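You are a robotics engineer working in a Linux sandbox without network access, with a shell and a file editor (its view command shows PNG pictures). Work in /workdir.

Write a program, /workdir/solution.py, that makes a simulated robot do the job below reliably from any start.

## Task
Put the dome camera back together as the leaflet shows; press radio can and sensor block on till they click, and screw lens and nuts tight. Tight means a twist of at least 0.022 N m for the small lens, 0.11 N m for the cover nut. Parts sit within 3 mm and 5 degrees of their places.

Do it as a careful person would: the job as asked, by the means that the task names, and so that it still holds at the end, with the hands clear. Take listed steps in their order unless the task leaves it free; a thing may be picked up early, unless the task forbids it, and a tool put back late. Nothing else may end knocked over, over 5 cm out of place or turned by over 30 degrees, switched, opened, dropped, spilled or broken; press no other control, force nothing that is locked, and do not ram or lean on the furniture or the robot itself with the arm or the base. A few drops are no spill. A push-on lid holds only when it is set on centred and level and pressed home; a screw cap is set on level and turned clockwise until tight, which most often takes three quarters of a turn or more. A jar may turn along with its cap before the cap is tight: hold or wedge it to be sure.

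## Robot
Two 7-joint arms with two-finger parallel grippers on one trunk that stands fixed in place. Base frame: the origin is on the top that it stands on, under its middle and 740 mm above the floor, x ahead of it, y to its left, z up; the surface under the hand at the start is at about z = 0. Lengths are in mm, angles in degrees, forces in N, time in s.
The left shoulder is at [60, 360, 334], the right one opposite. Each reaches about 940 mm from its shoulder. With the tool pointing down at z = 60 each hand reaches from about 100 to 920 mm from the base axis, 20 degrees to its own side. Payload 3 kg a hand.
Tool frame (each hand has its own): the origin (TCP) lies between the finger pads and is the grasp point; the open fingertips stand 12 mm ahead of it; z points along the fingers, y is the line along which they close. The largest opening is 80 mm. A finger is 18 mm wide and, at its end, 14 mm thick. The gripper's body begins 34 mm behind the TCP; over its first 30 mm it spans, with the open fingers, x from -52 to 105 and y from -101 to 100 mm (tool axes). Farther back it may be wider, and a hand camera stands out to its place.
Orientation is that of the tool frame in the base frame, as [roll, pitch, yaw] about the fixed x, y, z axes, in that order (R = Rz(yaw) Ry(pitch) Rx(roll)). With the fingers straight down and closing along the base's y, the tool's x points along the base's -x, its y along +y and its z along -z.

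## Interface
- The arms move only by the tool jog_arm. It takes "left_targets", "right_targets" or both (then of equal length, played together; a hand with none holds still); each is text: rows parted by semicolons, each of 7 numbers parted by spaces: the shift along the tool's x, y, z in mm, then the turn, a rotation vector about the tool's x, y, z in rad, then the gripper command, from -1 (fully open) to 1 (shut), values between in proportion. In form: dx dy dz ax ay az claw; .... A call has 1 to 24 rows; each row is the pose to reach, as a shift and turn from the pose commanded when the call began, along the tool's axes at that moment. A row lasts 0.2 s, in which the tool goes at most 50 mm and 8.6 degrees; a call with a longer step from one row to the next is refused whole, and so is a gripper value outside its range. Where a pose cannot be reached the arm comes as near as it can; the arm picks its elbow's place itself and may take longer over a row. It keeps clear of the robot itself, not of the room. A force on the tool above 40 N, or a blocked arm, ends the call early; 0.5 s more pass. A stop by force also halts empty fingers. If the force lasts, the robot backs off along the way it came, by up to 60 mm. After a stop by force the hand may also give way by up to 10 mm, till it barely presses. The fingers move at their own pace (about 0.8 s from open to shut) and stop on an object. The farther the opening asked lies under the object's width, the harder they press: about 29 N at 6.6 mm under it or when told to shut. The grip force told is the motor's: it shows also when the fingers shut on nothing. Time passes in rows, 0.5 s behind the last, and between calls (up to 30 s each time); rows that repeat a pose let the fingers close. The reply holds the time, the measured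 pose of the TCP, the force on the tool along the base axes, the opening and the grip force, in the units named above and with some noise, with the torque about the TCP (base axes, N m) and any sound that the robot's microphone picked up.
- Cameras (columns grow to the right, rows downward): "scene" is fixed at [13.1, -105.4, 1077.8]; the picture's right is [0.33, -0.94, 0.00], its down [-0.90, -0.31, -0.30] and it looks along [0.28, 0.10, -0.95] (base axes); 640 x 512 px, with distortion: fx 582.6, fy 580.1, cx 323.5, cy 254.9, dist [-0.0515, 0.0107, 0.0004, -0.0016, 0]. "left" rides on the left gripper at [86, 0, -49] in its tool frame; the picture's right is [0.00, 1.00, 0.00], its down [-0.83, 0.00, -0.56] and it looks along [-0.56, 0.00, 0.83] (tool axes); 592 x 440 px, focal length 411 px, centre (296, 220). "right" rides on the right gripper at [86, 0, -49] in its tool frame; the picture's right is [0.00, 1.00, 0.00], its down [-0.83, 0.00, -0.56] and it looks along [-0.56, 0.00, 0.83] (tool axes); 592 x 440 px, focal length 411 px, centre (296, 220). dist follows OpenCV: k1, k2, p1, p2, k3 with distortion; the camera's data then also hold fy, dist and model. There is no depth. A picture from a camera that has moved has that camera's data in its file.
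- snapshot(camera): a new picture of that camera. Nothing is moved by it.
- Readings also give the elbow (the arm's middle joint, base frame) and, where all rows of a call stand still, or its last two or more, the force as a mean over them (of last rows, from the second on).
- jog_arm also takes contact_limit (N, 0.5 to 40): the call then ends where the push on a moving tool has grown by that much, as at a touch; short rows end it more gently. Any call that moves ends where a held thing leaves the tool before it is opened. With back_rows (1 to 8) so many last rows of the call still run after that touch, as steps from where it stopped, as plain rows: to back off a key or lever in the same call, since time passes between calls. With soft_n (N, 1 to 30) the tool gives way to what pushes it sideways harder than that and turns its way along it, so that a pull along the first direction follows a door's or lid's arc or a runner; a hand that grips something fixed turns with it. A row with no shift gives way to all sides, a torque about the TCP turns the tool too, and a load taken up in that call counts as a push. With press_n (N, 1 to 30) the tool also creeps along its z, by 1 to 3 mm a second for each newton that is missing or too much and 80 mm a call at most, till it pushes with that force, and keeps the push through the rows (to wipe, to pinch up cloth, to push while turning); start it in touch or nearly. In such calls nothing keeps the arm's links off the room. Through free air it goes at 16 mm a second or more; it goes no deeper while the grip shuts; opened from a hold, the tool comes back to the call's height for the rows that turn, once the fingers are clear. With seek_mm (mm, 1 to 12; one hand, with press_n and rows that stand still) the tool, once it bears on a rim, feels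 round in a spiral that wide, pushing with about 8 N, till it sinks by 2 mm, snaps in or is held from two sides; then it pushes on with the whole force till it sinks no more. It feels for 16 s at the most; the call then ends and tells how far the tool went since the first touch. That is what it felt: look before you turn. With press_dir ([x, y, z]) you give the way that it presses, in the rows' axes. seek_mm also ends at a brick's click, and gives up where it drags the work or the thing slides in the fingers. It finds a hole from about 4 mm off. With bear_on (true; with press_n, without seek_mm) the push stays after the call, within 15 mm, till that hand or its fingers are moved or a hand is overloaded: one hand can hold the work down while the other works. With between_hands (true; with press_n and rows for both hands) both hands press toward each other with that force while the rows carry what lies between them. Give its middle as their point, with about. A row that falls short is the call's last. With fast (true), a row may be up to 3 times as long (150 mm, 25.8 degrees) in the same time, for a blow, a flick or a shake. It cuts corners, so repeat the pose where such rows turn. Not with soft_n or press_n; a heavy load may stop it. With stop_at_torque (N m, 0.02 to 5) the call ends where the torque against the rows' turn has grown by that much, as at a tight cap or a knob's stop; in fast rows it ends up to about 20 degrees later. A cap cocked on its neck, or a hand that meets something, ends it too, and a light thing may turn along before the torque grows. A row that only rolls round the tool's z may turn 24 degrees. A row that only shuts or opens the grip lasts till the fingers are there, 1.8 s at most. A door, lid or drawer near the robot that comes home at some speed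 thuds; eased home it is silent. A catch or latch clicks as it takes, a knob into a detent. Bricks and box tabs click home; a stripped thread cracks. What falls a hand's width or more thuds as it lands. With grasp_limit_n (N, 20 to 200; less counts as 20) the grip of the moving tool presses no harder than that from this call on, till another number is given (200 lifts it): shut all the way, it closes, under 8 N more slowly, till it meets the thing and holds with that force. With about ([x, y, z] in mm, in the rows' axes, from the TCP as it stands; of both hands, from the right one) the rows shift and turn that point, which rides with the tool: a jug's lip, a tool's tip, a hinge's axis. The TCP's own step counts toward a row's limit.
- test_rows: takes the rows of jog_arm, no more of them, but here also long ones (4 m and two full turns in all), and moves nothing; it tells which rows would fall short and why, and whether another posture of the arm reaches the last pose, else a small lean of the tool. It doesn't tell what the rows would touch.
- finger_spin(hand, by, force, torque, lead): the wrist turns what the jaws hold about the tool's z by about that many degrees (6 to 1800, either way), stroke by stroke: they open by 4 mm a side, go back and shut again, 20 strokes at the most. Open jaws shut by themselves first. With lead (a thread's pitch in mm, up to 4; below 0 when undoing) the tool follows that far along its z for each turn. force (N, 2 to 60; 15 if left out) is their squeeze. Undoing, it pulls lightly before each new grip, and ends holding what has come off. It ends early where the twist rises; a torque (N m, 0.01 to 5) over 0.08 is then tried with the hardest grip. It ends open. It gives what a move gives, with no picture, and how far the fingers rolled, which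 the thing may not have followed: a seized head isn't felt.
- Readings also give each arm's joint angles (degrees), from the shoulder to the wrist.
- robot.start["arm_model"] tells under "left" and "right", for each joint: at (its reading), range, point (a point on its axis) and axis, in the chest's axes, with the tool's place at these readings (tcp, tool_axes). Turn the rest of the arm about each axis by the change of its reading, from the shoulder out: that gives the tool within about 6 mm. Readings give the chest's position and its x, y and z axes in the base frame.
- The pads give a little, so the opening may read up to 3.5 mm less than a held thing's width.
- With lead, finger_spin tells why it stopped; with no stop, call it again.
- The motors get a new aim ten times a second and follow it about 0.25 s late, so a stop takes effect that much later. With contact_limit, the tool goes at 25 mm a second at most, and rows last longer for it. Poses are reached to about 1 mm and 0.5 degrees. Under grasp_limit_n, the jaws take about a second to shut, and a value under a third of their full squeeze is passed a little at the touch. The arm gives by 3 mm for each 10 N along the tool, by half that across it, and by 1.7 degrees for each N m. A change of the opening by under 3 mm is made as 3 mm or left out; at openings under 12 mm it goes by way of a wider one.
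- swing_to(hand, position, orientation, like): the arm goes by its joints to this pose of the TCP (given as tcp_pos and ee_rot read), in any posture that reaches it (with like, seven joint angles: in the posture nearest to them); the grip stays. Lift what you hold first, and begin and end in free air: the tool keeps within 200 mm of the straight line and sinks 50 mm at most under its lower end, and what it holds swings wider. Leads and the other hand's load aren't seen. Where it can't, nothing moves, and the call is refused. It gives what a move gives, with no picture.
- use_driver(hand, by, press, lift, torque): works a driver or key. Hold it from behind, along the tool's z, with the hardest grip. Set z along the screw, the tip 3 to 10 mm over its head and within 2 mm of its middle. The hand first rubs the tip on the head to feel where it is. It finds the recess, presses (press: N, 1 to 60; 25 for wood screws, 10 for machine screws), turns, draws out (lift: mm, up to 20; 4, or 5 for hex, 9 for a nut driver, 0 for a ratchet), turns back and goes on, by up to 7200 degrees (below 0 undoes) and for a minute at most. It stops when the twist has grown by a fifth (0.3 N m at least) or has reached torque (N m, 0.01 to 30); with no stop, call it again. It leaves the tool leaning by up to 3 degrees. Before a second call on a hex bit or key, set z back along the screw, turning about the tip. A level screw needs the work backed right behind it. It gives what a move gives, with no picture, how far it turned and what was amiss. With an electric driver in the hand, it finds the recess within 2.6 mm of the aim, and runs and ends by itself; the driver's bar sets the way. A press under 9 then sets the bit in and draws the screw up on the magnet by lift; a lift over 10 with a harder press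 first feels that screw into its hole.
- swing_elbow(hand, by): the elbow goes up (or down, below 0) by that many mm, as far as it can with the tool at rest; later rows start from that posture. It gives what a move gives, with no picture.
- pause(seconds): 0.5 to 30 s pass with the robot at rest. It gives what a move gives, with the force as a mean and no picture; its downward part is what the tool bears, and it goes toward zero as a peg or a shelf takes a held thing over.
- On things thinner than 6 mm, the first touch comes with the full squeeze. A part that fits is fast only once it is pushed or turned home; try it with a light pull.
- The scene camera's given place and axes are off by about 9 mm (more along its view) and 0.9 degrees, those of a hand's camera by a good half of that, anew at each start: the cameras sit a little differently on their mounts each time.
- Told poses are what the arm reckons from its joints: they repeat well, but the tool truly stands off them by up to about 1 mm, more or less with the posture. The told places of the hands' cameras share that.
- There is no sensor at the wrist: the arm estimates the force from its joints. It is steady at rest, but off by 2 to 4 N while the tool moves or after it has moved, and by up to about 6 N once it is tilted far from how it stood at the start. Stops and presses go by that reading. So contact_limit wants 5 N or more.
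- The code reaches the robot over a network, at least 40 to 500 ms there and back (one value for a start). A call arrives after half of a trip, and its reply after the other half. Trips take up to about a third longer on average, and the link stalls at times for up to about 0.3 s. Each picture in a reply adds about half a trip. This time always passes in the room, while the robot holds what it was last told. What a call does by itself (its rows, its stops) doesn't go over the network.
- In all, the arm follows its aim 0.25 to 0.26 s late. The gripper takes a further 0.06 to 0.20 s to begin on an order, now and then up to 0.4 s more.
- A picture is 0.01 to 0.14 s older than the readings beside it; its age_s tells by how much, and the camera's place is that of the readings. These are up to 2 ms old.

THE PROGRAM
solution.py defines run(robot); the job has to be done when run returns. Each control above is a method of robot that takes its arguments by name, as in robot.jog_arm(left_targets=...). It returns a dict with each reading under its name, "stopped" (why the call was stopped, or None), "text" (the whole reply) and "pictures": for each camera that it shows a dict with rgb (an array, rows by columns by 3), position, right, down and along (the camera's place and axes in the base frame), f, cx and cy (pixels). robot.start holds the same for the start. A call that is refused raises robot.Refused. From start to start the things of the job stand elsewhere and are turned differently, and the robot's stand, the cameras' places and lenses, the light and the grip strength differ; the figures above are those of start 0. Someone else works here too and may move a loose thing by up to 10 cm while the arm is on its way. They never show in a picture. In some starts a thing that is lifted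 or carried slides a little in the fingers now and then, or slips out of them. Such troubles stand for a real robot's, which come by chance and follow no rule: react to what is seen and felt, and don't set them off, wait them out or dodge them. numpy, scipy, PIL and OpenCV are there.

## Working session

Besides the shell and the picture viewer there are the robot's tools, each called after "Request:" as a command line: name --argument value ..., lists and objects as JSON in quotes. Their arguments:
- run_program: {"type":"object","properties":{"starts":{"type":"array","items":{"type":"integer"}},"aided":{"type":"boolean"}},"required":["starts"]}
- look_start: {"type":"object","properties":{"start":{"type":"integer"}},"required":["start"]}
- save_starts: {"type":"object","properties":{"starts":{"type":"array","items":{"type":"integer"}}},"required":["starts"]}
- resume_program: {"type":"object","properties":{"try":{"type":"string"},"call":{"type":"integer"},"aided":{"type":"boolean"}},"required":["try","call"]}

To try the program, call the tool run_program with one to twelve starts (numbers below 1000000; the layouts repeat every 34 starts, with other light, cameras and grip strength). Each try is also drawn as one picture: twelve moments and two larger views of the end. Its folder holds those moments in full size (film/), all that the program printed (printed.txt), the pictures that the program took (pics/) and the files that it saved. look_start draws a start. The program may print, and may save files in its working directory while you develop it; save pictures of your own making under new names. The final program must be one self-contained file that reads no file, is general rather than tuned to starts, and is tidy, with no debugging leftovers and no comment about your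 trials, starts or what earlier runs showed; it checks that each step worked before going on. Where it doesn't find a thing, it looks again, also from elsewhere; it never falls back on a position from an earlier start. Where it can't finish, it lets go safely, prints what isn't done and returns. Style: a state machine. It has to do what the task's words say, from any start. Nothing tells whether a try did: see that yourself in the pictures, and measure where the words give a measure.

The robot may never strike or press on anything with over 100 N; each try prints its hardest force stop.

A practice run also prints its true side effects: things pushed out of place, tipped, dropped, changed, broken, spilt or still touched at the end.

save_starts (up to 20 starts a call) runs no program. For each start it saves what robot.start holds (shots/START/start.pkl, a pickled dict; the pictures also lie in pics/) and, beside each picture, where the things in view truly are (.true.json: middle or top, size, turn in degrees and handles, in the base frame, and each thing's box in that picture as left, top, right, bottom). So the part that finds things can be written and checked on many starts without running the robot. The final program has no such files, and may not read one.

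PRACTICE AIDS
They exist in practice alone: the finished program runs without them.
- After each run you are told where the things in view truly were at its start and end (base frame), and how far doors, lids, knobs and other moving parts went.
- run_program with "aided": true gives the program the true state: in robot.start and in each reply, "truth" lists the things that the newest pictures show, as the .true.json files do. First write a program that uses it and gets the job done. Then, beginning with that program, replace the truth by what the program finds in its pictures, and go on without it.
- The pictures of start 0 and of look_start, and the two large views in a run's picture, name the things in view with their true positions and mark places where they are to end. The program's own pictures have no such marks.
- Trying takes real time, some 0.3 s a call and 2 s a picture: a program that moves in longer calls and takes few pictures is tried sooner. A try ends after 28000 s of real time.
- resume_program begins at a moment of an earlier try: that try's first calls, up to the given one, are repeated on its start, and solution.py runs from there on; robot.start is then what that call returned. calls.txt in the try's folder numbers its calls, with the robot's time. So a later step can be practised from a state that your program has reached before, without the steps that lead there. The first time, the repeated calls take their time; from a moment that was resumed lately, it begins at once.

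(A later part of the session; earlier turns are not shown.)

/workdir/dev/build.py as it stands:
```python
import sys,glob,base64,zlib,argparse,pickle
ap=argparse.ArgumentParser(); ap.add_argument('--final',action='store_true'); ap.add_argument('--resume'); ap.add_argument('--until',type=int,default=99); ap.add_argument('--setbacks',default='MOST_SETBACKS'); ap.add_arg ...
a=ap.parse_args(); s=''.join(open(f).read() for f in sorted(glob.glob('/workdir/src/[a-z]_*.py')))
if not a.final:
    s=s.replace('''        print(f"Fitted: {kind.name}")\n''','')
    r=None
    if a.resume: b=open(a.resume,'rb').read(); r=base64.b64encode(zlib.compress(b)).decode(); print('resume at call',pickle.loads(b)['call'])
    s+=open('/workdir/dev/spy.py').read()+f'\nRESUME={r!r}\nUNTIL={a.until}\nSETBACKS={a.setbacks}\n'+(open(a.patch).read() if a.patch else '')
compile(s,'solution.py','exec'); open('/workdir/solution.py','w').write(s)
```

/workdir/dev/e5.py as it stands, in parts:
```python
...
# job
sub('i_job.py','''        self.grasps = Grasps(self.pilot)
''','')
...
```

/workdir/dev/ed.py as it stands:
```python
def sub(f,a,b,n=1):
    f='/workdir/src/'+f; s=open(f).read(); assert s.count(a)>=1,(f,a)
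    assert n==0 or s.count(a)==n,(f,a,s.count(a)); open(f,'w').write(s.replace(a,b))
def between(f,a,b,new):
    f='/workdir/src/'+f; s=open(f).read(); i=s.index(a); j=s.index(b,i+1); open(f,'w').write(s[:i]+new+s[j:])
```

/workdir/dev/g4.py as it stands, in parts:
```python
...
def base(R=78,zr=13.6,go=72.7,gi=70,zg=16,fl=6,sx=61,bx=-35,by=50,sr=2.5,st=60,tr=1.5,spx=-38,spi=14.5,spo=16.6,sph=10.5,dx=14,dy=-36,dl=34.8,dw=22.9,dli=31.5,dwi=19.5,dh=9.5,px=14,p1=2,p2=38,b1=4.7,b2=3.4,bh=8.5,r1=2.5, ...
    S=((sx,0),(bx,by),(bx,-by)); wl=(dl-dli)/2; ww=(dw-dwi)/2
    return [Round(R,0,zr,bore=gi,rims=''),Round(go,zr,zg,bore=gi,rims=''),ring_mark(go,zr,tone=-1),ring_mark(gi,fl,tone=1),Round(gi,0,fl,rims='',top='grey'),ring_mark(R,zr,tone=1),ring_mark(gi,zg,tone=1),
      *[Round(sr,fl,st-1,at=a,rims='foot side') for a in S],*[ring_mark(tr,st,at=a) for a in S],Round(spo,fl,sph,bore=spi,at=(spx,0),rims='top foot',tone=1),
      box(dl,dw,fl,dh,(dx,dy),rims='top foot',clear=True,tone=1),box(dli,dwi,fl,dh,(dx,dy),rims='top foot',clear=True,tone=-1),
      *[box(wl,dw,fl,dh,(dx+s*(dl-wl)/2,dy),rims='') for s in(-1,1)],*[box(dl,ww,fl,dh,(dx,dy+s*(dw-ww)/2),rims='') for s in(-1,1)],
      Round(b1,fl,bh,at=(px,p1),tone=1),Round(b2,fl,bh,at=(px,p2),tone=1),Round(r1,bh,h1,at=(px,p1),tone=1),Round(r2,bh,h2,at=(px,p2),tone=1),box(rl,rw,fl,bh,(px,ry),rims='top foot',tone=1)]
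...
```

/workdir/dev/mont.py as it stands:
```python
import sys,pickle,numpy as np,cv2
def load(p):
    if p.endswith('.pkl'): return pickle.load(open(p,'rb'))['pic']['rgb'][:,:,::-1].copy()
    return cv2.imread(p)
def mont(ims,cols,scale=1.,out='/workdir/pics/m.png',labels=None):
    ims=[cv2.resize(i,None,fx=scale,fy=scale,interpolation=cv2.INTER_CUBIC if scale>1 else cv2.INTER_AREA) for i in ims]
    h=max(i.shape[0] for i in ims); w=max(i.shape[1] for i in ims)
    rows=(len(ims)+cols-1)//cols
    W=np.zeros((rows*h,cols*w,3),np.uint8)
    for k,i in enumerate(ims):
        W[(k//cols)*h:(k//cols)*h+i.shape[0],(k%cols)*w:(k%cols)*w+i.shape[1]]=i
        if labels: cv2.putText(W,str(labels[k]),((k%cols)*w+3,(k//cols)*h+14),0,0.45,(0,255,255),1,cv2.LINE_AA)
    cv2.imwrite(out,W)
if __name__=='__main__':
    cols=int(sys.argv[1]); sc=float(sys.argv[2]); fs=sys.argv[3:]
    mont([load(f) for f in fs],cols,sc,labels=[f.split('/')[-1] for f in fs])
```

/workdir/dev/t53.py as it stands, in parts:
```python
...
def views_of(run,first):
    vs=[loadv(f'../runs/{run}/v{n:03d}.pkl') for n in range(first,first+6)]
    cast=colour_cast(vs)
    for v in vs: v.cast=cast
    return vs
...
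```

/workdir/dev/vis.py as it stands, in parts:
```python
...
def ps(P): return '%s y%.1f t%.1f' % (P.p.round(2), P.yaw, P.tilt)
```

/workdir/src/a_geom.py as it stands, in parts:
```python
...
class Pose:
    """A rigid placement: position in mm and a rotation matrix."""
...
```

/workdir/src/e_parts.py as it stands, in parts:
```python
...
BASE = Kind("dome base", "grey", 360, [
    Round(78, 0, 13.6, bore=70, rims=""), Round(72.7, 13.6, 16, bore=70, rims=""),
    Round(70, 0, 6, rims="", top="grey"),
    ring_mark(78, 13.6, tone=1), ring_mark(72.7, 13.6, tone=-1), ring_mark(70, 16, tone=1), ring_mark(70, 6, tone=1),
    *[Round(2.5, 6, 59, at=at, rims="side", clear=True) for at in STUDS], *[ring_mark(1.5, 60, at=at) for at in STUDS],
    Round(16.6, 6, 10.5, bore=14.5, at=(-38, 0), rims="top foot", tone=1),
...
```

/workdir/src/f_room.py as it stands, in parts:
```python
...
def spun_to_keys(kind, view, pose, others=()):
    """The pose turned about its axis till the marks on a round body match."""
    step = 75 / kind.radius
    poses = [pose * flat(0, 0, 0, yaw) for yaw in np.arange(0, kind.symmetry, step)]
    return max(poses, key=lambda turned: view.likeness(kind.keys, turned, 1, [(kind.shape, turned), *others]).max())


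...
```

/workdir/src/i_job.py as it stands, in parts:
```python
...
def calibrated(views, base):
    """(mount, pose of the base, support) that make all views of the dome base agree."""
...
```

```bash
cd /workdir; cat src/e_parts.py src/g_drive.py; cat dev/t53.py dev/t8.py
```

```text
# ---------------------------------------------------------------- the kit

MAT_TOP = 8.0
STUDS = ((61, 0), (-35, 50), (-35, -50))


class Kind:
    """A kind of part, standing on z = 0.

    symmetry is the turn after which it looks the same (0 if round). It is gripped by the section of its shape
    given as (length, width, z0, z1), with the fingertips at the height tips; jaws lists the closing directions
    that suit its place. perch is the height of the kit's holder for it. keys counts the last pieces of the shape,
    if they alone tell the turn of a round body. typical is the likeness that a true match reaches. A reversible
    part looks the same upside down. finish holds pieces that help to recognise it but not to measure its place.
    """

    def __init__(self, name, hue, symmetry, shape, section=None, tips=0.0, jaws=(0, 90), perch=0.0, tumbles=True,
                 keys=0, typical=0.7, soft=False, reversible=False, finish=()):
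        self.name, self.hue, self.symmetry, self.shape = name, hue, symmetry, shape
        self.section, self.tips, self.jaws, self.perch, self.tumbles = section, tips, jaws, perch, tumbles
        self.keys, self.typical, self.soft, self.reversible = shape[len(shape) - keys:], typical, soft, reversible
        self.looks, self.skin = [*shape, *finish], skin_of(shape, 5.0)
        self.height, self.radius = self.skin[:, 2].max(), norm(self.skin[:, :2]).max()
        self.middle = vec(0, 0, self.height / 2)
        foot = self.skin[self.skin[:, 2] < 0.5, :2]
        self.tipping = math.degrees(math.atan2(np.abs(foot).max(0).min(), self.height / 2))
        self.stepped = bool(section) and np.abs(foot[:, 0]).max() > section[0] / 2 + 1

    @cached_property
    def core(self):
        """Points that the pads should cover: along the axis of a round section, throughout a square one."""
        length, width, z0, z1 = self.section
        shares = np.linspace(-1, 1, 6) if self.symmetry and not self.keys else np.zeros(1)
        return grid(shares * (length / 2 - 2), shares * (width / 2 - 2), np.linspace(z0, z1, 12))

    def closings(self, jaws):
        """(direction, width) for closing on the section along these directions, or any if it is round."""
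        directions = sorted({(jaw + back) % 360 for jaw in jaws for back in (0, 180)}) if self.symmetry else range(0, 360, 15)
        return [(jaw, self.section[jaw % 180 == 90]) for jaw in directions]

    def resting(self, R, xy, level):
        """The pose with these axes that has its middle over xy and its lowest point at level."""
        return Pose(np.r_[(xy[:2] - (R @ self.middle)[:2]), level - (self.skin @ R[2]).min()], R)

    def attitudes(self, way):
        """Axes for all turns of a part that is "upright", "lying" or "inverted"."""
        period = 0 if self.keys else self.symmetry
        poised = {"upright": [np.eye(3)], "inverted": [turn(X, 180)],
                  "lying": [turn(X, 90) @ turn(Z, roll) for roll in range(0, period or 1, 90) if self.tumbles]}[way]
        yaws = np.arange(0, 360 if way == "lying" else period or 1, min(15, 300 / self.radius))
        return [turn(Z, yaw) @ R for R in poised for yaw in yaws]


BASE = Kind("dome base", "grey", 360, [
    Round(78, 0, 13.6, bore=70, rims=""), Round(72.7, 13.6, 16, bore=70, rims=""),
    Round(70, 0, 6, rims="", top="grey"),
    ring_mark(78, 13.6, tone=1), ring_mark(72.7, 13.6, tone=-1), ring_mark(70, 16, tone=1), ring_mark(70, 6, tone=1),
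    *[Round(2.5, 6, 59, at=at, rims="side", clear=True) for at in STUDS], *[ring_mark(1.5, 60, at=at) for at in STUDS],
    Round(16.6, 6, 10.5, bore=14.5, at=(-38, 0), rims="top foot", tone=1),
    box_mark(34.8, 22.9, 9.5, at=(14, -36), tone=1), box_mark(31.5, 19.5, 9.5, at=(14, -36), tone=-1),
    *[box(1.65, 22.9, 6, 9.5, at=(14 + side * 16.6, -36), rims="") for side in (-1, 1)],
    *[box(34.8, 1.7, 6, 9.5, at=(14, -36 + side * 10.6), rims="") for side in (-1, 1)],
    Round(4.7, 6, 8.5, at=(14, 2), tone=1), Round(2.5, 8.5, 14, at=(14, 2), tone=1),
    Round(3.4, 6, 8.5, at=(14, 38), tone=1), Round(1.25, 8.5, 14, at=(14, 38), tone=1),
    box(21.3, 7.4, 6, 8.5, at=(14, 20), rims="top foot", tone=1)], keys=19)
BASE_RIM = BASE.shape[:7]

SPEAKER = Kind("loudspeaker", "grey", 0, [
    Round(14, 0, 11.2, rims="side"), ring_mark(14, 11.2, tone=1), Round(12.3, 11.2, 12.1, rims="top", tone=-1, top="dark")],
    (27.5, 27.5, 0, 11), tips=5.7)
DESICCANT = Kind("desiccant block", "orange", 180, [box(29.8, 17.8, 0, 11.8, top="orange", wall="orange")],
                 (30, 18, 0, 12), tips=5, reversible=True)
POWER = Kind("power board", "blue", 360, [
    box(48, 30, 0, 1.6, rims="top", top="blue"), box(15.8, 17.8, 1.6, 12.7),
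    box(19, 6.8, 1.6, 12.9, rims="top", tone=-1, top="dark"),
    *[Round(4, 12.7, 12.7, at=(0, side * 6.2), rims="", top="brass") for side in (-1, 1)],
    ring_mark(2.9, 1.6, at=(-18, 0), top="hole"), ring_mark(1.6, 1.6, at=(18, 0))],
    (19, 18, 2, 13), tips=4, jaws=(90,), tumbles=False)
SPACER = Kind("brass spacer", "brass", 0, [
    Round(6.3, 0, 20, bore=3, rims="", top="brass", wall="brass"), Round(6.3, 0, 20, clear=True),
    ring_mark(3.5, 20, tone=-1), ring_mark(3.2, 0, tone=1)], (12.7, 12.7, 4, 20), tips=12.5, reversible=True)
MAINBOARD = Kind("mainboard", "glossy", 360, [
    Prism([(68, 3), (39.5, 31.5), (25.2, 43.5), (8.7, 49.6), (-36.9, 58), (-42.1, 53.2), (-50.3, 0),
           (-42.1, -53.2), (-36.9, -58), (8.7, -49.6), (25.2, -43.5), (39.5, -31.5), (68, -3)],
          0, 1.6, rims="top", top="glossy"),
    box(19.6, 19.6, 1.6, 10.8, tone=-1, wall="dark"), box_mark(12.5, 12.5, 10.8, tone=1),
    box(6, 12, 1.6, 6.6, at=(-39, 0), tone=1), *[ring_mark(2.9, 1.6, at=at, tone=-1) for at in STUDS]],
    (19.8, 19.8, 2, 11), tips=3.2, perch=6.4, tumbles=False, typical=0.45)
BLOCK = Kind("sensor block", "teal", 90, [box(27.9, 27.9, 0, 13.8, top="teal", wall="teal"), Round(6, 13.8, 20, top="dark")],
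             (28, 28, 0, 14), tips=3.5)
CAN = Kind("radio can", "grey", 180, [box(17.8, 11.8, 0, 12.8, rims="foot side"), box_mark(17.8, 11.8, 12.8, tone=1, top="light")],
           (18, 12, 0, 13), tips=3.5)
LENS = Kind("small lens", "grey", 0, [
    Round(8.9, 0, 17.5, wall="dark"), ring_mark(7.6, 18, tone=1), ring_mark(6.4, 18, tone=-1, top="violet")],
    (18, 18, 0, 18), tips=5)
RING = Kind("infrared ring", "red", 30, [
    Round(20.8, 0, 6.2, bore=10, top="red", wall="red"),
    *[ring_mark(1.6, 7.5, at=(turn(Z, angle) @ X)[:2] * 17.5, tone=1) for angle in range(0, 360, 30)]],
    (42, 42, 0, 6), tips=-1, jaws=range(0, 180, 15), perch=6.6, tumbles=False, keys=12)
HOOD = Kind("lens hood", "grey", 0, [
    Round(13.9, 0, 8.7, clear=True), Round(13.9, 0, 8.7, bore=9.6, rims="", top="grey", wall="dark"),
    ring_mark(10.1, 8.7, tone=-1)], (28, 28, 0, 9), tips=2.8, soft=True)
LINER = Kind("black liner", "grey", 0, [
    Round(29.2, 0, 14.1, clear=True), Round(29.2, 0, 14.1, bore=21.9, rims="", wall="dark"),
    Round(24.6, 14.1, 22.2, bore=21.9, rims="top side", top="dark")], (58.4, 58.4, 0, 14), tips=4, typical=0.45)
BUBBLE = Kind("clear bubble", "grey", 0, [
    Round(29.8, 0, 2, bore=25.7, rims="foot", top="grey"), ring_mark(25.7, 2, tone=-1),
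    *[Round(r, z0, z1, rims="", clear=True) for r, z0, z1 in ((27, 2, 22), (25, 22, 30), (19, 30, 36), (12, 36, 39))]],
    (54, 54, 2, 16), tips=4, tumbles=False)
COVER = Kind("dome cover", "grey", 360, [
    Round(77.9, 0, 34.2, rims="foot side", clear=True), Round(77.9, 0, 34.2, bore=27.5, rims="", top="grey"),
    ring_mark(77.9, 34.2, tone=1), Round(29.8, 34.2, 43.9, bore=27.5),
    *[ring_mark(3, 34.2, at=at, tone=-1) for at in STUDS]],
    (59.6, 59.6, 34, 44), tips=35.7, jaws=range(0, 180, 15), tumbles=False, keys=3)
NUT = Kind("cover nut", "grey", 0, [
    Round(7, 0, 3.2, rims="foot side"), Round(9.8, 3.2, 14.1),
    ring_mark(2.7, 14.1, tone=-1, top="hole"), ring_mark(2.7, 0, tone=1)], (19.8, 19.8, 3, 14), tips=4.5,
    finish=[Knurl(9.8, 3.2, 14.1, top="grey", wall="grey", clear=True)])

# What shows of the studs once the cover is on.
STUD_ENDS = [piece for at in STUDS for piece in (Round(2.5, 34.2, 45.2, at=at, rims="side"), ring_mark(1.5, 46.2, at=at))]


class Thing:
    """A part in the room; score tells how surely it was recognised."""

    def __init__(self, kind, pose, score=1.0):
        self.kind, self.pose, self.score = kind, pose, score

    @property
    def middle(self):
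        return self.pose(self.kind.middle)

    @property
    def body(self):
        return self.kind.shape, self.pose

    def topped(self, toward):
        """Itself, or turned end over end if it looks the same so and its top then points toward that side."""
        if self.kind.reversible and self.pose.R[:, 2] @ toward < 0:
            return Thing(self.kind, self.pose * Pose(2 * self.kind.middle, turn(X, 180)), self.score)
        return self


class Thread:
    """A screw thread: its pitch, the turns till it is home, the twist to tighten it with and the squeeze for that."""

    def __init__(self, pitch, turns, twist, squeeze):
        self.pitch, self.turns, self.twist, self.squeeze = pitch, turns, twist, squeeze


class Step:
    """One part's place on its host. It begins to engage entry mm above that place, and sinks freely to landing."""

    def __init__(self, kind, host, place, entry, clicks=False, thread=None):
        self.kind, self.host, self.place, self.entry, self.clicks, self.thread = kind, host, place, entry, clicks, thread
        self.landing = thread.pitch * thread.turns if thread else 1.5 if clicks else 0.0


STEPS = [
    Step(SPEAKER, BASE, flat(-38, 0, 6), 4.5),
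    Step(DESICCANT, BASE, flat(14, -36, 6), 3.5),
    Step(POWER, BASE, flat(14, 20, 8.5, 90), 6.5),
    *[Step(SPACER, BASE, flat(*at, 6), 54) for at in STUDS],
    Step(MAINBOARD, BASE, flat(0, 0, 26), 34),
    Step(BLOCK, MAINBOARD, flat(0, 0, 4.9), 6, clicks=True),
    Step(CAN, MAINBOARD, flat(-39, 0, 1.9, 90), 5, clicks=True),
    Step(LENS, MAINBOARD, flat(0, 0, 18.9), 7, thread=Thread(0.5, 3, 0.065, 20)),
    Step(RING, MAINBOARD, flat(0, 0, 18.9), 18),
    Step(HOOD, MAINBOARD, flat(0, 0, 25.1), 12),
    Step(LINER, MAINBOARD, flat(0, 0, 1.6), 32),
    Step(BUBBLE, LINER, flat(0, 0, 15.5), 10),
    Step(COVER, BASE, flat(0, 0, 13.8), 68),
    *[Step(NUT, COVER, flat(*at, 34.2), 12.2, thread=Thread(0.8, 6, 0.16, 60)) for at in STUDS]]


# ---------------------------------------------------------------- driving the robot

FULL_GAP = 80.0
MOST_ROWS, MOST_ROLL = 24, 23.0
GAZE = unit(vec(-0.5624, 0, 0.8269))
GIVEN_MOUNT = Pose((86, 0, -49), np.c_[Y, np.cross(GAZE, Y), GAZE])


class Setback(Exception):
    """A step did not go as planned."""


class Refusal(Setback):
    """The robot would not make a move."""


def camera_pose(picture):
    axes = np.c_[picture["right"], picture["down"], picture["along"]]
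    return Pose(picture["position"], Rotation.from_matrix(axes).as_matrix())


def aimed_at(target, distance, R):
    """The tool pose with these axes whose camera looks at the target from that distance."""
    return Pose(target - R @ (distance * GAZE + GIVEN_MOUNT.p), R)


def rolling(start, end, start_z=0.0, end_z=0.0):
    """Steps that roll the tool from one angle to another, and move it along its z meanwhile."""
    count = max(1, math.ceil(abs(end - start) / MOST_ROLL))
    return [flat(0, 0, z, angle) for z, angle in np.linspace((start_z, start), (end_z, end), count + 1)[1:]]


class Body:
    """The robot with its newest readings and the sounds that it has heard."""

    def __init__(self, robot):
        self.robot, self.reading, self.heard = robot, robot.start, ""
        chest = Pose(self.reading["chest position"], np.array(self.reading["chest axes"]).T)
        self.hands = [Hand(self, name, Arm(self.reading["arm_model"][name], chest)) for name in HANDS]

    def other(self, hand):
        return self.hands[hand is self.hands[0]]

    def call(self, control, **arguments):
        """Runs a control and tells why it was stopped, if it was."""
        try:
            self.reading = getattr(self.robot, control)(**arguments)
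        except self.robot.Refused as refusal:
            raise Refusal(str(refusal)) from None
        self.heard += str(self.reading.get("heard") or "")
        return self.reading["stopped"]

    def picture(self, camera):
        return self.robot.snapshot(camera=camera)["pictures"][camera]

    def overview(self):
        """The scene camera's picture, freed of its distortion."""
        picture = self.picture("scene")
        given, ideal = (np.array([[picture["f"], 0, picture["cx"]], [0, fy, picture["cy"]], [0, 0, 1]])
                        for fy in (picture.get("fy", picture["f"]), picture["f"]))
        rgb = cv2.undistort(picture["rgb"], given, np.array(picture.get("dist", np.zeros(5)), float), None, ideal)
        return View({**picture, "rgb": rgb}, camera_pose(picture), Pose(), FULL_GAP)


class Hand:
    """One arm with its gripper and camera. held is the part in the fingers, posed in tool axes.

    offset shifts the places told with this hand's pictures into the frame that both hands share.
    """

    def __init__(self, body, name, arm):
        self.body, self.name, self.arm = body, name, arm
        self.mount, self.cast, self.offset = GIVEN_MOUNT, np.zeros(2), np.zeros(3)
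        self.opening, self.held = FULL_GAP, None
        self.biases, self.bias = [], np.zeros(3)

    def read(self, key):
        return np.array(self.body.reading[f"{self.name}_{key}"], float)

    @property
    def pose(self):
        R = Rotation.from_euler("xyz", self.read("ee_rot"), degrees=True).as_matrix()
        return Pose(self.read("tcp_pos") + self.bias + self.offset, R)

    @property
    def q(self):
        return self.read("joint angles")

    @property
    def gap(self):
        return float(self.read("finger_gap"))

    def jog(self, steps, openings=None, **options):
        """Goes through the steps, each a Pose in the tool's present axes, with an opening for each or the present one."""
        openings = openings or [self.opening] * len(steps)
        self.opening = openings[-1]
        rows = "; ".join(" ".join(f"{value:.4f}" for value in (*step.p, *rotvec(step.R), 1 - 2 * opening / FULL_GAP))
                         for step, opening in zip(steps, openings))
        return self.body.call("jog_arm", **{f"{self.name}_targets": rows}, **options)

    def move(self, goal, stride=40.0, **options):
        """Goes straight to the goal by so many mm a row; tells why it stopped short, if it did."""
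        change = self.pose.inv() * goal
        spin = rotvec(change.R)
        count = max(1, math.ceil(max(norm(change.p) / stride, math.degrees(norm(spin)) / 8)))
        steps = [Pose(share * change.p, cv2.Rodrigues(share * spin)[0]) for share in np.arange(count + 1) / count]
        for first in range(0, count, MOST_ROWS):
            stopped = self.jog([steps[first].inv() * step for step in steps[first + 1:first + 1 + MOST_ROWS]], **options)
            if stopped:
                return stopped
        return "out of reach" if any("out of reach" in key for key in self.body.reading) else None

    def go(self, goal, stride=40.0, **options):
        stopped = self.move(goal, stride, **options)
        if stopped:
            raise Setback(f"the {self.name} hand was stopped: {stopped}")

    def grip(self, opening, **options):
        self.jog([Pose()], [float(np.clip(opening, 0, FULL_GAP))], **options)

    def pinch(self, width):
        """Closes on a soft part just far enough to feel it; tells whether it does."""
        for squeeze in np.arange(1.3, 3.4, 0.3):
            self.grip(width + 4)
            self.grip(width - squeeze, grasp_limit_n=200)
            if self.read("gripper_force") > 0.6 and abs(self.gap - self.opening) < 0.8:
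                return True
        return False

    def settle(self):
        self.body.call("pause", seconds=0.5)

    def roll_left(self):
        """Degrees of clockwise roll that bring the wrist to the middle of its range."""
        return self.arm.side * (self.arm.range[6].mean() - self.q[6])

    def roll(self, degrees, **options):
        return self.jog(rolling(0, degrees), **options)

    def stroke(self, back, forth, opening, sink, **options):
        """Opens the fingers, rolls back, shuts them and rolls forth clockwise, which sinks the tool by so many mm."""
        away = [Pose(), *rolling(0, -back, 0, -sink)]
        home = [away[-1], *rolling(-back, forth - back, -sink, 0)]
        return self.jog(away + home, [opening] * len(away) + [0] * len(home), **options)

    def wiggle(self, radius, twist):
        """Spirals out to the radius and back to the middle under a light push, twisting by so many degrees meanwhile."""
        spiral = [flat(*(radius * min(1, 0.3 + row / 14) * turn(Z, 55 * row) @ X)[:2], 1.6, twist * math.sin(0.55 * row))
                  for row in range(20)]
        self.jog([flat(0, 0, 1.6), *spiral, flat(0, 0, 1.6)])

    def swing(self, q):
        pose = self.arm.pose(q)
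        stopped = self.body.call("swing_to", hand=self.name, position=pose.p.tolist(), like=np.asarray(q).tolist(),
                                 orientation=Rotation.from_matrix(pose.R).as_euler("xyz", degrees=True).tolist())
        if stopped:
            raise Setback(f"the {self.name} arm was stopped: {stopped}")

    def look(self):
        self.settle()
        picture = self.body.picture(self.name)
        tool = camera_pose(picture) * GIVEN_MOUNT.inv()
        self.biases.append(tool.p - self.read("tcp_pos"))
        self.bias = np.median(self.biases, 0)
        return View(picture, tool.shifted(self.offset), self.mount, self.gap, self.cast)
from vis import *
def views_of(run,first):
    vs=[loadv(f'../runs/{run}/v{n:03d}.pkl') for n in range(first,first+6)]
    cast=colour_cast(vs)
    for v in vs: v.cast=cast
    return vs
if __name__=='__main__':
  vs=views_of('028_start26',1); base=Pose(vs[0].d['board']); 
  seen=[]; ims=[]
  for view in vs:
        depths = [base.shifted(depth * view.camera.R[:, 2]) for depth in range(-18, 19, 2)]
        l, pose = max((sought(BASE_RIM, view, pose, 48) for pose in depths), key=lambda pair: pair[0])
        if not seen:
            base = Pose(base.p, spun_to_keys(BASE, view, pose).R)
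        f=Fit(BASE.shape, [view], Pose(pose.p, base.R), (5, 5, 8, 0, 0, 2), (4, 3, 2, 2)); seen.append(f.pose.p)
        print(round(l,2),pose.p,ps(f.pose),round(f.support,2)); ims.append(draw(view,[(BASE.shape,f.pose)],1))
  mont(ims,3)
from vis import *
import json,os
from t7 import NM
class FakeRobot:
    Refused=Exception
    def __init__(s,st): s.start=st
def layout(s):
    st=pickle.load(open(f'../shots/{s}/start.pkl','rb')); T={}
    for f in glob.glob(f'../shots/{s}/**/*.true.json',recursive=True):
        d=json.load(open(f)); d=d if isinstance(d,list) else d.get('things',d)
        for t in d: T[t['name'],tuple(t['centre'])]=t
    return st,list(T.values())
def thing_of(t,board):
    K=NM[t['name']]; yaw=t['yaw']+{POWER:180,COVER:90,DESICCANT:90}.get(K,0)
    if K is MAINBOARD: yaw=-90
    c=np.array(t['centre']); R=turn(Z,yaw)
    if t['tilt']:
        l=board.inv()(c); out=-X if l[0]<-80 and abs(l[1])<390 else (Y*np.sign(l[1]) if abs(l[1])>380 else X)
        R=turn(np.cross(Z,out),t['tilt'])@R
    th=Thing(K,K.resting(R,c,t['foot_top_z'][0]+(3 if K is POWER and t['tilt'] else 0)))
    if t['tilt']>80: th=Thing(K,K.resting(R,c,0 if c[2]<K.height/2+6 and board.inv()(c)[0]<-110 else 8))
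    if K is MAINBOARD: th.pose=th.pose.shifted(vec(0,9,0))
    return th
def world(s):
    st,T=layout(s); body=Body(FakeRobot(st)); room=Room()
    c=[t for t in T if t['name']=='camera mainboard'][0]['centre']; room.board=flat(c[0]-39,c[1]-255,8)
    room.fitted=[Thing(BASE,room.board)]; room.loose=[thing_of(t,room.board) for t in T if t['name'] in NM]
    return body,room
if __name__=='__main__':
  for s in map(int,sys.argv[1:]):
    try: body,room=world(s)
    except IndexError: print(s,'no mainboard'); continue
    P=Pilot(body,room); o=''; t0=time.time()
    for step in STEPS:
        host=[t for t in room.fitted if t.kind is step.host][0]; goal=host.pose*step.place
        th=[t for t in room.loose if t.kind is step.kind]
        if th:
            p=Grasps(P,room.imagined([th[0]]),goal,[]).plan(th[0],body.hands,180)
            if not p: o+=f' [{step.kind.name} NONE {th[0].middle.round()} t{th[0].pose.tilt:.0f}]'
            elif p.direct: o+=' '+p.hand.name[0]+'%.0f'%p.cost
            else: o+=f' ({step.kind.name[:5]} {p.hand.name[0]} t{th[0].pose.tilt:.0f} c{p.pick.cost:.0f})'
            room.loose.remove(th[0])
        else: o+=' -'
        room.fitted.append(Thing(step.kind,goal))
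    print(s,round(time.time()-t0),o,flush=True)
```

```bash
cd /workdir/dev; cat > /tmp/e.py <<'E'
from ed import *
sub('i_job.py','''            base = Pose(base.p, spun_to_keys(BASE, view, pose).R)
''','''            base = spun_to_keys(BASE, view, pose)
''')
E
PYTHONPATH=. python3 /tmp/e.py; python3 build.py; cat vis.py; grep -n "def sought" -A28 ../src/*.py | cut -d- -f3- | head -70; grep -n "def spun_to_keys" -A12 ../src/*.py| cut -d- -f3-; ls ../runs | tail -40
```

```text
import pickle,sys,glob,time
for f in sorted(glob.glob('/workdir/src/[a-i]_*.py')): exec(open(f).read())
sys.path.insert(0,'/workdir/dev')
from mont import mont
np.set_printoptions(precision=2,suppress=True,linewidth=170)
def campose(p): return Pose(p['position'],Rotation.from_matrix(np.c_[p['right'],p['down'],p['along']]).as_matrix())
_a=math.atan2(0.5624,0.8269)
NOM=Pose((86,0,-49),np.c_[Y,(-math.cos(_a),0,-math.sin(_a)),(-math.sin(_a),0,math.cos(_a))])
def load(f,mount=None,hand=None):
    d=pickle.load(open(f,'rb')); tool=campose(d['pic'])*NOM.inv()
    h=d.get('hand',hand)
    v=View(d['pic'],tool,mount or NOM,d.get(f'{h}_finger_gap',d.get('last',{}).get(f'{h}_finger_gap',80))); v.d=d; v.hand=h; return v
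def draw(v,items,sc=3,crop=None,others=()):
    im=cv2.resize(np.clip(v.image[:,:,::-1]*min(2.5,max(1,110/v.image.mean())),0,255).astype(np.uint8),None,fx=sc,fy=sc,interpolation=cv2.INTER_CUBIC)
    allp=[]
    for shape,pose in items:
        rows=v.outline(shape,pose,others); uv=v.project(pose(rows[:,:3])); allp.append(uv)
        for u in uv: cv2.circle(im,tuple(np.round(((u+0.5)*sc-0.5)*8).astype(int)),8,(0,0,255),-1,cv2.LINE_AA,3)
    if crop:
        uv=np.vstack(allp) if allp and len(np.vstack(allp)) else np.array([[296,220]]); c=((uv.min(0)+uv.max(0))/2*sc).astype(int); h=crop//2
        im=cv2.copyMakeBorder(im,h,h,h,h,0)[c[1]:c[1]+crop,c[0]:c[0]+crop]
    return im
def geofit(make,par,free,views,poses,reaches=(4,3,2,2,1.5),extra=None):
    """offline: fit the shape's dimensions and a 6-dof pose for each view"""
    par=dict(par); poses=list(poses)
    for reach in reaches:
        Js=[];O=[];W=[]; n=len(free)
        for k,v in enumerate(views):
            eye=poses[k].inv()(v.camera.p); step=3*norm(eye)/v.f
            def rows(p): return np.vstack([r for pc in make(**p) for r in pc.edges(eye,step)])
            r0=rows(par); ok=v.shows(poses[k](r0[:,:3]))&~hidden_by(make(**par),r0[:,:3],eye)
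            ic=v.camera.inv()*poses[k]; s,al,ac=v.edge_frames(r0[ok],ic); o,c=v.match(s,al,ac,r0[ok,6],reach)
            J=np.zeros((ok.sum(),n+6*len(views)+6))
            for i,name in enumerate(free):
                r1=rows({**par,name:par[name]+1e-5})
                if len(r1)==len(r0): J[:,i]=dot(v.pixels(ic(r1[ok,:3]))-s,ac)/1e-5
            for i in range(6):
                J[:,n+6*k+i]=J[:,-6+i]=dot(v.project(poses[k].nudged(1e-5*np.eye(6)[i])(r0[ok,:3]))-s,ac)/1e-5
            Js.append(J);O.append(o);W.append(edge_weight(c))
        J=np.vstack(Js);o=np.concatenate(O);w=np.concatenate(W)
        pr=np.diag(1/np.r_[np.full(n,1.5),np.tile([.15,.15,.15,.0005,.0005,.0005],len(views)),extra if extra is not None else [3,3,1e-4,1e-6,1e-6,.05]]**2); st=np.zeros(J.shape[1])
        for sc in (reach,reach/2,reach/3,reach/4):
            t=w/(1+((o-J@st)/sc)**2)**2; st=np.linalg.solve((J.T*t)@J+pr,(J.T*t)@o)
        for i,name in enumerate(free): par[name]+=st[i]
        poses=[p.nudged(st[n+6*k:n+6*k+6]+st[-6:]) for k,p in enumerate(poses)]
    print('support',np.mean(w*(np.abs(o-J@st)<1)).round(2),{k:round(float(x),2) for k,x in par.items()})
    return par,poses
KINDS=tuple(dict.fromkeys(s.kind for s in STEPS)); KN={k.name:k for k in (BASE,*KINDS)}
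def th(t): return t and Thing(KN[t[0]],Pose(t[1],t[2]),t[3])
def loadv(f):
    d=pickle.load(open(f,'rb')); v=View(d['pic'],Pose(*d['tool']),Pose(*d['mount']),d['gap'],d['cast']); v.d=d
    v.held=th(d['held']); v.thing=th(d['thing']); v.room=Room(); v.room.board=Pose(d['board']); v.room.fitted=[th(t) for t in d['fitted']]; v.room.loose=[th(t) for t in d['loose']]
    return v
def ps(P): return '%s y%.1f t%.1f' % (P.p.round(2), P.yaw, P.tilt)
../src/f_room.py:125:def sought(shape, view, pose, mm, others=()):
    """(likeness, pose) of the best match within so many mm."""
    return view.search(shape, pose, round(mm * view.f / norm(pose.p - view.camera.p)) + 1, others)


def rated(kind, views, pose, others=()):
    likeness = np.mean([view.likeness(kind.looks, pose, 1, others).max() for view in views])
    return Thing(kind, pose, float(likeness) / kind.typical)


def spun_to_keys(kind, view, pose, others=()):
    """The pose turned about its axis till the marks on a round body match."""
    step = 75 / kind.radius
    poses = [pose * flat(0, 0, 0, yaw) for yaw in np.arange(0, kind.symmetry, step)]
    return max(poses, key=lambda turned: view.likeness(kind.keys, turned, 1, [(kind.shape, turned), *others]).max())


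def sighting(kind, view, pose, others):
    """The Fit of a large part of the assembly, which may have been pushed and turned a little."""
    ends = STUD_ENDS if kind is COVER else []
    shape, keys = kind.shape + ends, kind.keys + ends
    step = 3 * norm(pose.p - view.camera.p) / view.f
    span = np.arange(-9, 9 + step, step)
    shifts = grid(span, span, [0])

    def turned(start, most):
        angle = math.degrees(step / kind.radius)
        return [start * flat(0, 0, 0, yaw * angle) for yaw in range(-int(most / angle), int(most / angle) + 1)]

../src/f_room.py:135:def spun_to_keys(kind, view, pose, others=()):
    """The pose turned about its axis till the marks on a round body match."""
    step = 75 / kind.radius
    poses = [pose * flat(0, 0, 0, yaw) for yaw in np.arange(0, kind.symmetry, step)]
    return max(poses, key=lambda turned: view.likeness(kind.keys, turned, 1, [(kind.shape, turned), *others]).max())


def sighting(kind, view, pose, others):
    """The Fit of a large part of the assembly, which may have been pushed and turned a little."""
    ends = STUD_ENDS if kind is COVER else []
    shape, keys = kind.shape + ends, kind.keys + ends
    step = 3 * norm(pose.p - view.camera.p) / view.f
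    span = np.arange(-9, 9 + step, step)
014_start1
015_start1
016_start1
017_start1
018_start1
018_start14
018_start22
018_start4
019_start1
020_start2
020_start23
020_start4
020_start9
021_start1
021_start14
021_start22
021_start9
022_start1
022_start9
023_start1
023_start9
024_start17
024_start2
024_start23
024_start31
025_start17
025_start2
025_start24
025_start31
026_start2
027_start2
028_start0
028_start11
028_start13
028_start19
028_start26
028_start28
028_start5
028_start6
029_start0
```

```bash
cd /workdir/dev; cat > t54.py <<'E'
from vis import *
from t53 import views_of
for run in sys.argv[1:]:
    t0=time.time()
    vs=views_of(run,1); base=Pose(vs[0].d['board'])
    m,p,s=calibrated(vs,base)
    print(run,base.p,'->',ps(p),'mount',m.p,round(s,2),round(time.time()-t0),flush=True)
E
(python3 t54.py 028_start26 028_start0 028_start11 028_start13 028_start19 & python3 t54.py 028_start28 028_start5 028_start6 025_start17 025_start24; wait) 2>&1
```

```text
028_start26 [ 295.56 -132.95    8.  ] -> [ 298.93 -155.86    8.93] y0.4 t0.0 mount [ 90.94  -2.52 -51.93] 0.73 5
028_start28 [301.69 -72.8    8.  ] -> [301.34 -55.98   8.83] y-0.4 t0.0 mount [ 79.46  -0.08 -49.63] 0.79 5
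028_start0 [310.89  31.88   8.  ] -> [299.61  44.35   8.51] y0.4 t0.0 mount [ 86.12  -2.35 -45.2 ] 0.78 5
028_start5 [303.62 -44.46   8.  ] -> [299.87 -54.3    8.1 ] y-0.1 t0.0 mount [ 83.49  -2.83 -37.77] 0.76 5
028_start6 [ 305.44 -116.2     8.  ] -> [ 299.99 -104.23    8.02] y-0.2 t0.0 mount [ 94.63  -2.57 -57.09] 0.81 4
028_start11 [294.88 -19.98   8.  ] -> [300.11  -3.82   8.14] y0.2 t0.0 mount [ 80.18  -0.41 -37.57] 0.79 5
025_start17 [ 255.81 -118.45    8.  ] -> [ 249.98 -106.1     8.29] y-0.2 t0.0 mount [ 90.45  -0.03 -54.39] 0.79 4
028_start13 [286.37 -67.88   8.  ] -> [301.26 -53.75   8.41] y0.1 t0.0 mount [ 79.     5.82 -47.25] 0.77 5
025_start24 [238.78  -7.06   8.  ] -> [250.19  -6.61   8.75] y-0.5 t0.0 mount [ 87.27   0.88 -49.82] 0.81 5
028_start19 [299.79 -54.25   8.  ] -> [300.69 -54.16   8.64] y0.2 t0.0 mount [ 88.02  -2.15 -46.15] 0.77 5
```

```bash
cd /workdir; cat src/b_arm.py; sed -n 1,124p src/f_room.py
```

```text
# ---------------------------------------------------------------- arm model

UPPER_ARM, FOREARM, ELBOW_STEP, WRIST_STEP, HAND_LENGTH = 316.0, 384.0, 82.5, 88.0, 207.0
FINGERTIP = 12.0

# Balls (x, y, z, radius) that cover the gripper's body and the wrist, in tool axes.
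HAND_BALLS = np.vstack([
    np.c_[grid([-9, 9], np.linspace(-89, 89, 12), [-47]), np.full(24, 13.5)],
    np.c_[grid([0], np.linspace(-78, 78, 7), [-76]), np.full(7, 26.0)],
    np.c_[grid([-42], [-10, 10], [-52, -72]), np.full(4, 13.0)],
    np.c_[grid([0], [-68, 68], [-130]), np.full(2, 30.0)],
    [[91, 0, -70, 20], [84, 0, -56, 8], [70, 0, -76, 14], [50, 0, -88, 14],
     [0, 0, -138, 47], [0, 0, -192, 48], [0, 0, -242, 48]]])


def finger_balls(gap):
    """Balls that cover both fingers at this opening, in tool axes."""
    rows = [(4, 8.5, 3.6), (10, 8.5, 3.6), (4, 2, 4), (11, 2, 4), (5, -6, 5), (13, -6, 5),
            (6, -16, 6), (16, -16, 6), (7, -27, 7), (19, -27, 7)]
    return np.array([(x * (9.5 - r), side * (gap / 2 + y), z, r)
                     for y, z, r in rows for x in (-1, 0, 1) for side in (-1, 1)])


def signed_angle(axis, a, b):
    return np.degrees(np.arctan2(dot(np.cross(a, b), axis), dot(a, b)))


class Arm:
    """Forward and closed-form inverse kinematics of one arm, and the balls that cover it."""

    def __init__(self, model, chest):
        self.at = np.array(model["at"], float)
        self.range = np.array(model["range"], float)
        self.points = chest(model["point"])
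        self.axes = unit(np.array(model["axis"]) @ chest.R.T)
        self.tool = chest * Pose(model["tcp"], Rotation.from_matrix(np.array(model["tool_axes"]).T).as_matrix())
        self.shoulder = self.points[0]
        self.side = float(np.sign(self.axes[0, 2]))
        self.zero = self.at - self._angles(list(self.axes), self.tool.R[:, 0])

    @staticmethod
    def _angles(axes, tool_x):
        chain = [X, *axes, tool_x]
        return np.stack([signed_angle(chain[i + 1], chain[i], chain[i + 2]) for i in range(7)], -1)

    def frames(self, q):
        """Joint points, joint axes, TCP and tool axes for each row of joint angles."""
        change = np.radians(np.atleast_2d(q) - self.at)
        R, t = np.tile(np.eye(3), (len(change), 1, 1)), np.zeros((len(change), 3))
        points, axes = [], []
        for i in range(7):
            points.append(R @ self.points[i] + t)
            axes.append(R @ self.axes[i])
            R = R @ Rotation.from_rotvec(change[:, i, None] * self.axes[i]).as_matrix()
            t = points[-1] - R @ self.points[i]
        return np.stack(points, 1), np.stack(axes, 1), R @ self.tool.p + t, R @ self.tool.R

    def pose(self, q):
        _, _, p, R = self.frames(q)
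        return Pose(p[0], R[0])

    def postures(self, pose, margin=4.0):
        """Joint angles that reach the pose, spread over the arm's redundancy."""
        along = pose.R[:, 2]
        hub = pose.p - HAND_LENGTH * along
        first = unit(np.cross(along, np.cross(hub - self.shoulder, along)))
        swivel = np.radians(np.r_[0.01, 3:360:6.0])[:, None]
        out = np.cos(swivel) * first + np.sin(swivel) * np.cross(along, first)
        out = np.vstack([out, out])
        branch = np.repeat([1.0, -1.0], len(swivel))
        reach = hub - WRIST_STEP * out - self.shoulder
        span, w, wrist_axis = norm(reach), unit(reach), np.cross(out, along)
        a, b = math.hypot(UPPER_ARM, ELBOW_STEP), math.hypot(FOREARM, ELBOW_STEP)
        with np.errstate(invalid="ignore", divide="ignore"):
            alpha = np.arccos((a * a + span ** 2 - b * b) / (2 * a * span)) + math.atan(ELBOW_STEP / UPPER_ARM)
            beta = np.arccos((b * b + span ** 2 - a * a) / (2 * b * span)) + math.atan(ELBOW_STEP / FOREARM)
            lean = dot(w, wrist_axis)
            e1 = unit(wrist_axis - lean[:, None] * w)
            c = -lean / np.tan(beta) / np.sqrt(1 - lean ** 2)
            m = c[:, None] * e1 + (branch * np.sqrt(1 - c * c))[:, None] * np.cross(w, e1)
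        upper = np.cos(alpha)[:, None] * w - np.sin(alpha)[:, None] * m
        fore = np.cos(beta)[:, None] * w + np.sin(beta)[:, None] * m
        found = []
        for flip in (1, -1):
            axes = [self.side * Z, flip * unit(np.cross(Z, upper)), self.side * upper, np.cross(w, m),
                    self.side * fore, wrist_axis, self.side * along]
            middle = self.range.mean(1)
            found.append(middle + wrap(self._angles(axes, pose.R[:, 0]) + self.zero - middle))
        q = np.vstack(found)
        q = q[np.isfinite(q).all(1)]
        return q[self.slack(q) >= margin]

    def slack(self, q):
        """Degrees left to the nearest joint stop."""
        return np.minimum(q - self.range[:, 0], self.range[:, 1] - q).min(-1)

    def balls(self, q, carried=HAND_BALLS):
        """Centres and radii of balls over the trunk end, the forearm and what rides on the tool."""
        P, W, tcp, R = self.frames(q)
        shoulder, elbow, wrist = P[:, 0], P[:, 3], P[:, 4]
        upper, fore, aside = self.side * W[:, 2], self.side * W[:, 4], self.side * W[:, 5]
        bar = unit(np.cross(fore, np.cross(aside, fore)))
        links = [(shoulder - drop * Z, 60) for drop in (300, 265, 235, 205, 170, 125, 70)]
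        links += [(shoulder + s * W[:, 1], 58) for s in (-62, 0, 62)]
        links += [(shoulder + s * upper, 58) for s in (70, 130, 190, 250)]
        links += [(elbow + s * W[:, 3], 55) for s in (-56, 0, 56)]
        links += [(wrist - s * fore + t * bar, r) for s, t, r in
                  ((300, 0, 57), (235, 0, 56), (180, 45, 44), (130, 75, 36), (75, 85, 34), (0, 75, 50), (0, 0, 52))]
        centres = np.concatenate([np.stack([c for c, _ in links], 1),
                                  tcp[:, None] + carried[:, :3] @ R.transpose(0, 2, 1)], 1)
        return centres, np.r_[[r for _, r in links], carried[:, 3]]


TRUNK_END, FOREARM_END = slice(0, 12), slice(19, None)


# ---------------------------------------------------------------- the room

# Fixed to the robot's stand: the camera post with its bracket, and the feet of the arms.
STAND = [Round(52, 0, 46), box(190, 62, 40, 104, at=(-15, 0)),
         *[box(188, 186, 0, 20, at=(-6, y)) for y in (-360, 360)],
         *[box(150, 150, 0, 70, at=(-20, y)) for y in (-360, 360)],
         *[Round(r, 0, z, at=(60, y)) for r, z in ((76, 40), (68, 100), (60, 300)) for y in (-360, 360)]]
# The robot keeps its hands out of these.
KEEP_OUT = [Round(103.5, 0, 400, at=(60, y)) for y in (-360, 360)]
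# Fixed to the kit board, about the dome base: the board itself and its holders.
MAT = [box(330, 810, -MAT_TOP, 0, at=(55, 0))]
HOLDERS = [box(24, 26, 0, 5, at=(-60, 135)), Round(8, 0, 11, at=(-50, -137)), Round(8, 0, 4, at=(10, -137)),
           *[Round(3, 0, 5, at=(-60, y)) for y in (200, 245, 290)], *[Round(5, 0, 9, at=(30 + x, 255 + y)) for x, y in STUDS]]


class Room:
    """What the arms have to keep clear of: furniture, the parts fitted so far and the loose ones."""

    def __init__(self):
        self.board = None
        self.fitted, self.loose, self.taken_spots = [], [], []

    def move_assembly(self, before, after):
        """Slides and turns the whole assembly as one of its parts has gone from before to after."""
        change = flat(*after.p[:2], 0, after.yaw) * flat(*before.p[:2], 0, before.yaw).inv()
        for thing in self.fitted:
            thing.pose = change * thing.pose

    def rest(self, kind, R, xy, lift=0.0):
        """The pose with these axes that has its middle over xy and lies on the mat or the table, or lift above."""
        pose = kind.resting(R, xy, 0.0)
        skin = pose(kind.skin)
        over_mat = MAT[0].distance_across(self.board.inv()(skin)[:, :2]) < -0.5
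        return pose.shifted((max(0.0, (MAT_TOP * over_mat - skin[:, 2]).max()) + lift) * Z)

    def ceiling(self):
        """The height that clears all parts."""
        return max([68.0] + [thing.pose.p[2] + thing.kind.height for thing in self.fitted]) if self.board else 290.0

    def furniture_distances(self, points):
        """Distances to the robot's camera post, and to the leaflet and the walls."""
        z = points[..., 2]
        post = np.hypot(points[..., 0] + 0.2 * np.maximum(z - 100, 0), points[..., 1]) - 24
        others = np.full(z.shape, 1000.0)
        if self.board:
            x, y, _ = np.moveaxis(self.board.inv()(points), -1, 0)
            leaflet = np.maximum.reduce([(229 - x) * 0.878 + z * 0.479, np.abs(y) - 213, z - 268])
            others = np.minimum.reduce([leaflet, y + 640, 435 - x])
        return np.array([np.minimum(post, distance_to(STAND[:2], points)), others])

    def ground_distance(self, points):
        return np.minimum(points[..., 2], distance_to(MAT + HOLDERS, self.board.inv()(points)))

    def distances(self, points):
        """How far each point is from the table and all that stands on it; beyond 45 mm, only roughly."""
        cloud = points.reshape(-1, 3)
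        bodies = [(STAND[2:], Pose())] + [thing.body for thing in self.fitted + self.loose
                                          if norm(cloud - thing.middle).min() < thing.kind.radius + thing.kind.height / 2 + 45]
        return np.min([*self.furniture_distances(points), self.ground_distance(points),
                       *(distance_to(shape, pose.inv()(points)) for shape, pose in bodies)], 0)

    def clearance(self, balls):
        return (self.distances(balls[:, :3]) - balls[:, 3]).min()

    def imagined(self, gone, fitted=()):
        """The room as it would be without some loose parts, and with more fitted ones."""
        room = copy(self)
        room.fitted, room.loose = [*self.fitted, *fitted], [thing for thing in self.loose if thing not in gone]
        return room

    def free_spots(self, radius):
        """Spots on the mat with room for a part and the fingers, those in easy reach of both hands first."""
        spots = self.board(grid(np.arange(-100, 220, 12), np.arange(-400, 400, 12), [1]))
        local = self.board.inv()(spots)
        room = np.minimum(distance_to(HOLDERS, local), 15 - MAT[0].distance_across(local[:, :2]))
        for thing in self.fitted + self.loose:
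            room = np.minimum(room, norm(spots[:, :2] - thing.middle[:2]) - thing.kind.radius)
        for spot in self.taken_spots:
            room = np.minimum(room, norm(spots[:, :2] - spot[:2]) - 20)
        cost = norm(spots[:, :2] - (self.board.p[0] + 140, 0)) + 6 * np.maximum(0, radius + 40 - room)
        chosen = []
        for index in np.argsort(cost):
            if room[index] > radius + 20 and all(norm(spots[index] - spot) > 35 for spot in chosen):
                chosen.append(spots[index])
            if len(chosen) == 6:
                break
        return chosen

    def open_ground(self, points):
        """Which points lie on the table, off the stand, the leaflet and the assembly."""
        x, y, _ = self.board.inv()(points).T
        return ((points[:, 0] > -30) & (x < 420) & (np.abs(y + 15) < 615) & ((x < 235) | (np.abs(y) > 215))
                & (norm((points - self.fitted[0].pose.p)[:, :2]) > 80) & (distance_to(STAND, points * (1, 1, 0) + Z) > 3))


# ---------------------------------------------------------------- recognising parts

LEVEL_ENOUGH = 4.0
CONVINCING, PLAIN = 0.55, 0.45


def colour_cast(views):
    """The camera's tint, judged by the green mat."""
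    chroma = np.vstack([view.chroma[::4, ::4].reshape(-1, 2) for view in views])
    greenish = chroma[(chroma[:, 0] < -0.15) & (chroma[:, 1] < 0.1)]
    return np.median(greenish, 0) - HUES["mat"][0] if len(greenish) else np.zeros(2)


def hue_peaks(kind, view):
    """Pixels where a patch of the kind's colour and size lies on bare ground, best first."""
    centre = view.on_level(view.centre, MAT_TOP + kind.height / 2)
    size = max(3, round(0.8 * kind.radius * view.f / norm(centre - view.camera.p))) | 1
    own = view.colours[kind.hue] if kind.hue != "grey" else np.maximum.reduce(
        [view.colours[name] for name in ("grey", "dark", "violet")])
    own = own[::2, ::2]
    inner, outer = (cv2.blur(own, (side, side), borderType=cv2.BORDER_CONSTANT) for side in (size, 2 * size + 1))
    response = cv2.GaussianBlur(np.sqrt(np.maximum(inner, 0)) * (1 - (4 * outer - inner) / 3), (0, 0), size / 6)
    rows, columns = np.nonzero((response >= cv2.dilate(response, np.ones((size, size)))) & (response > 0.3))
    order = np.argsort(-response[rows, columns])
    return 2.0 * np.c_[columns, rows][order]
```

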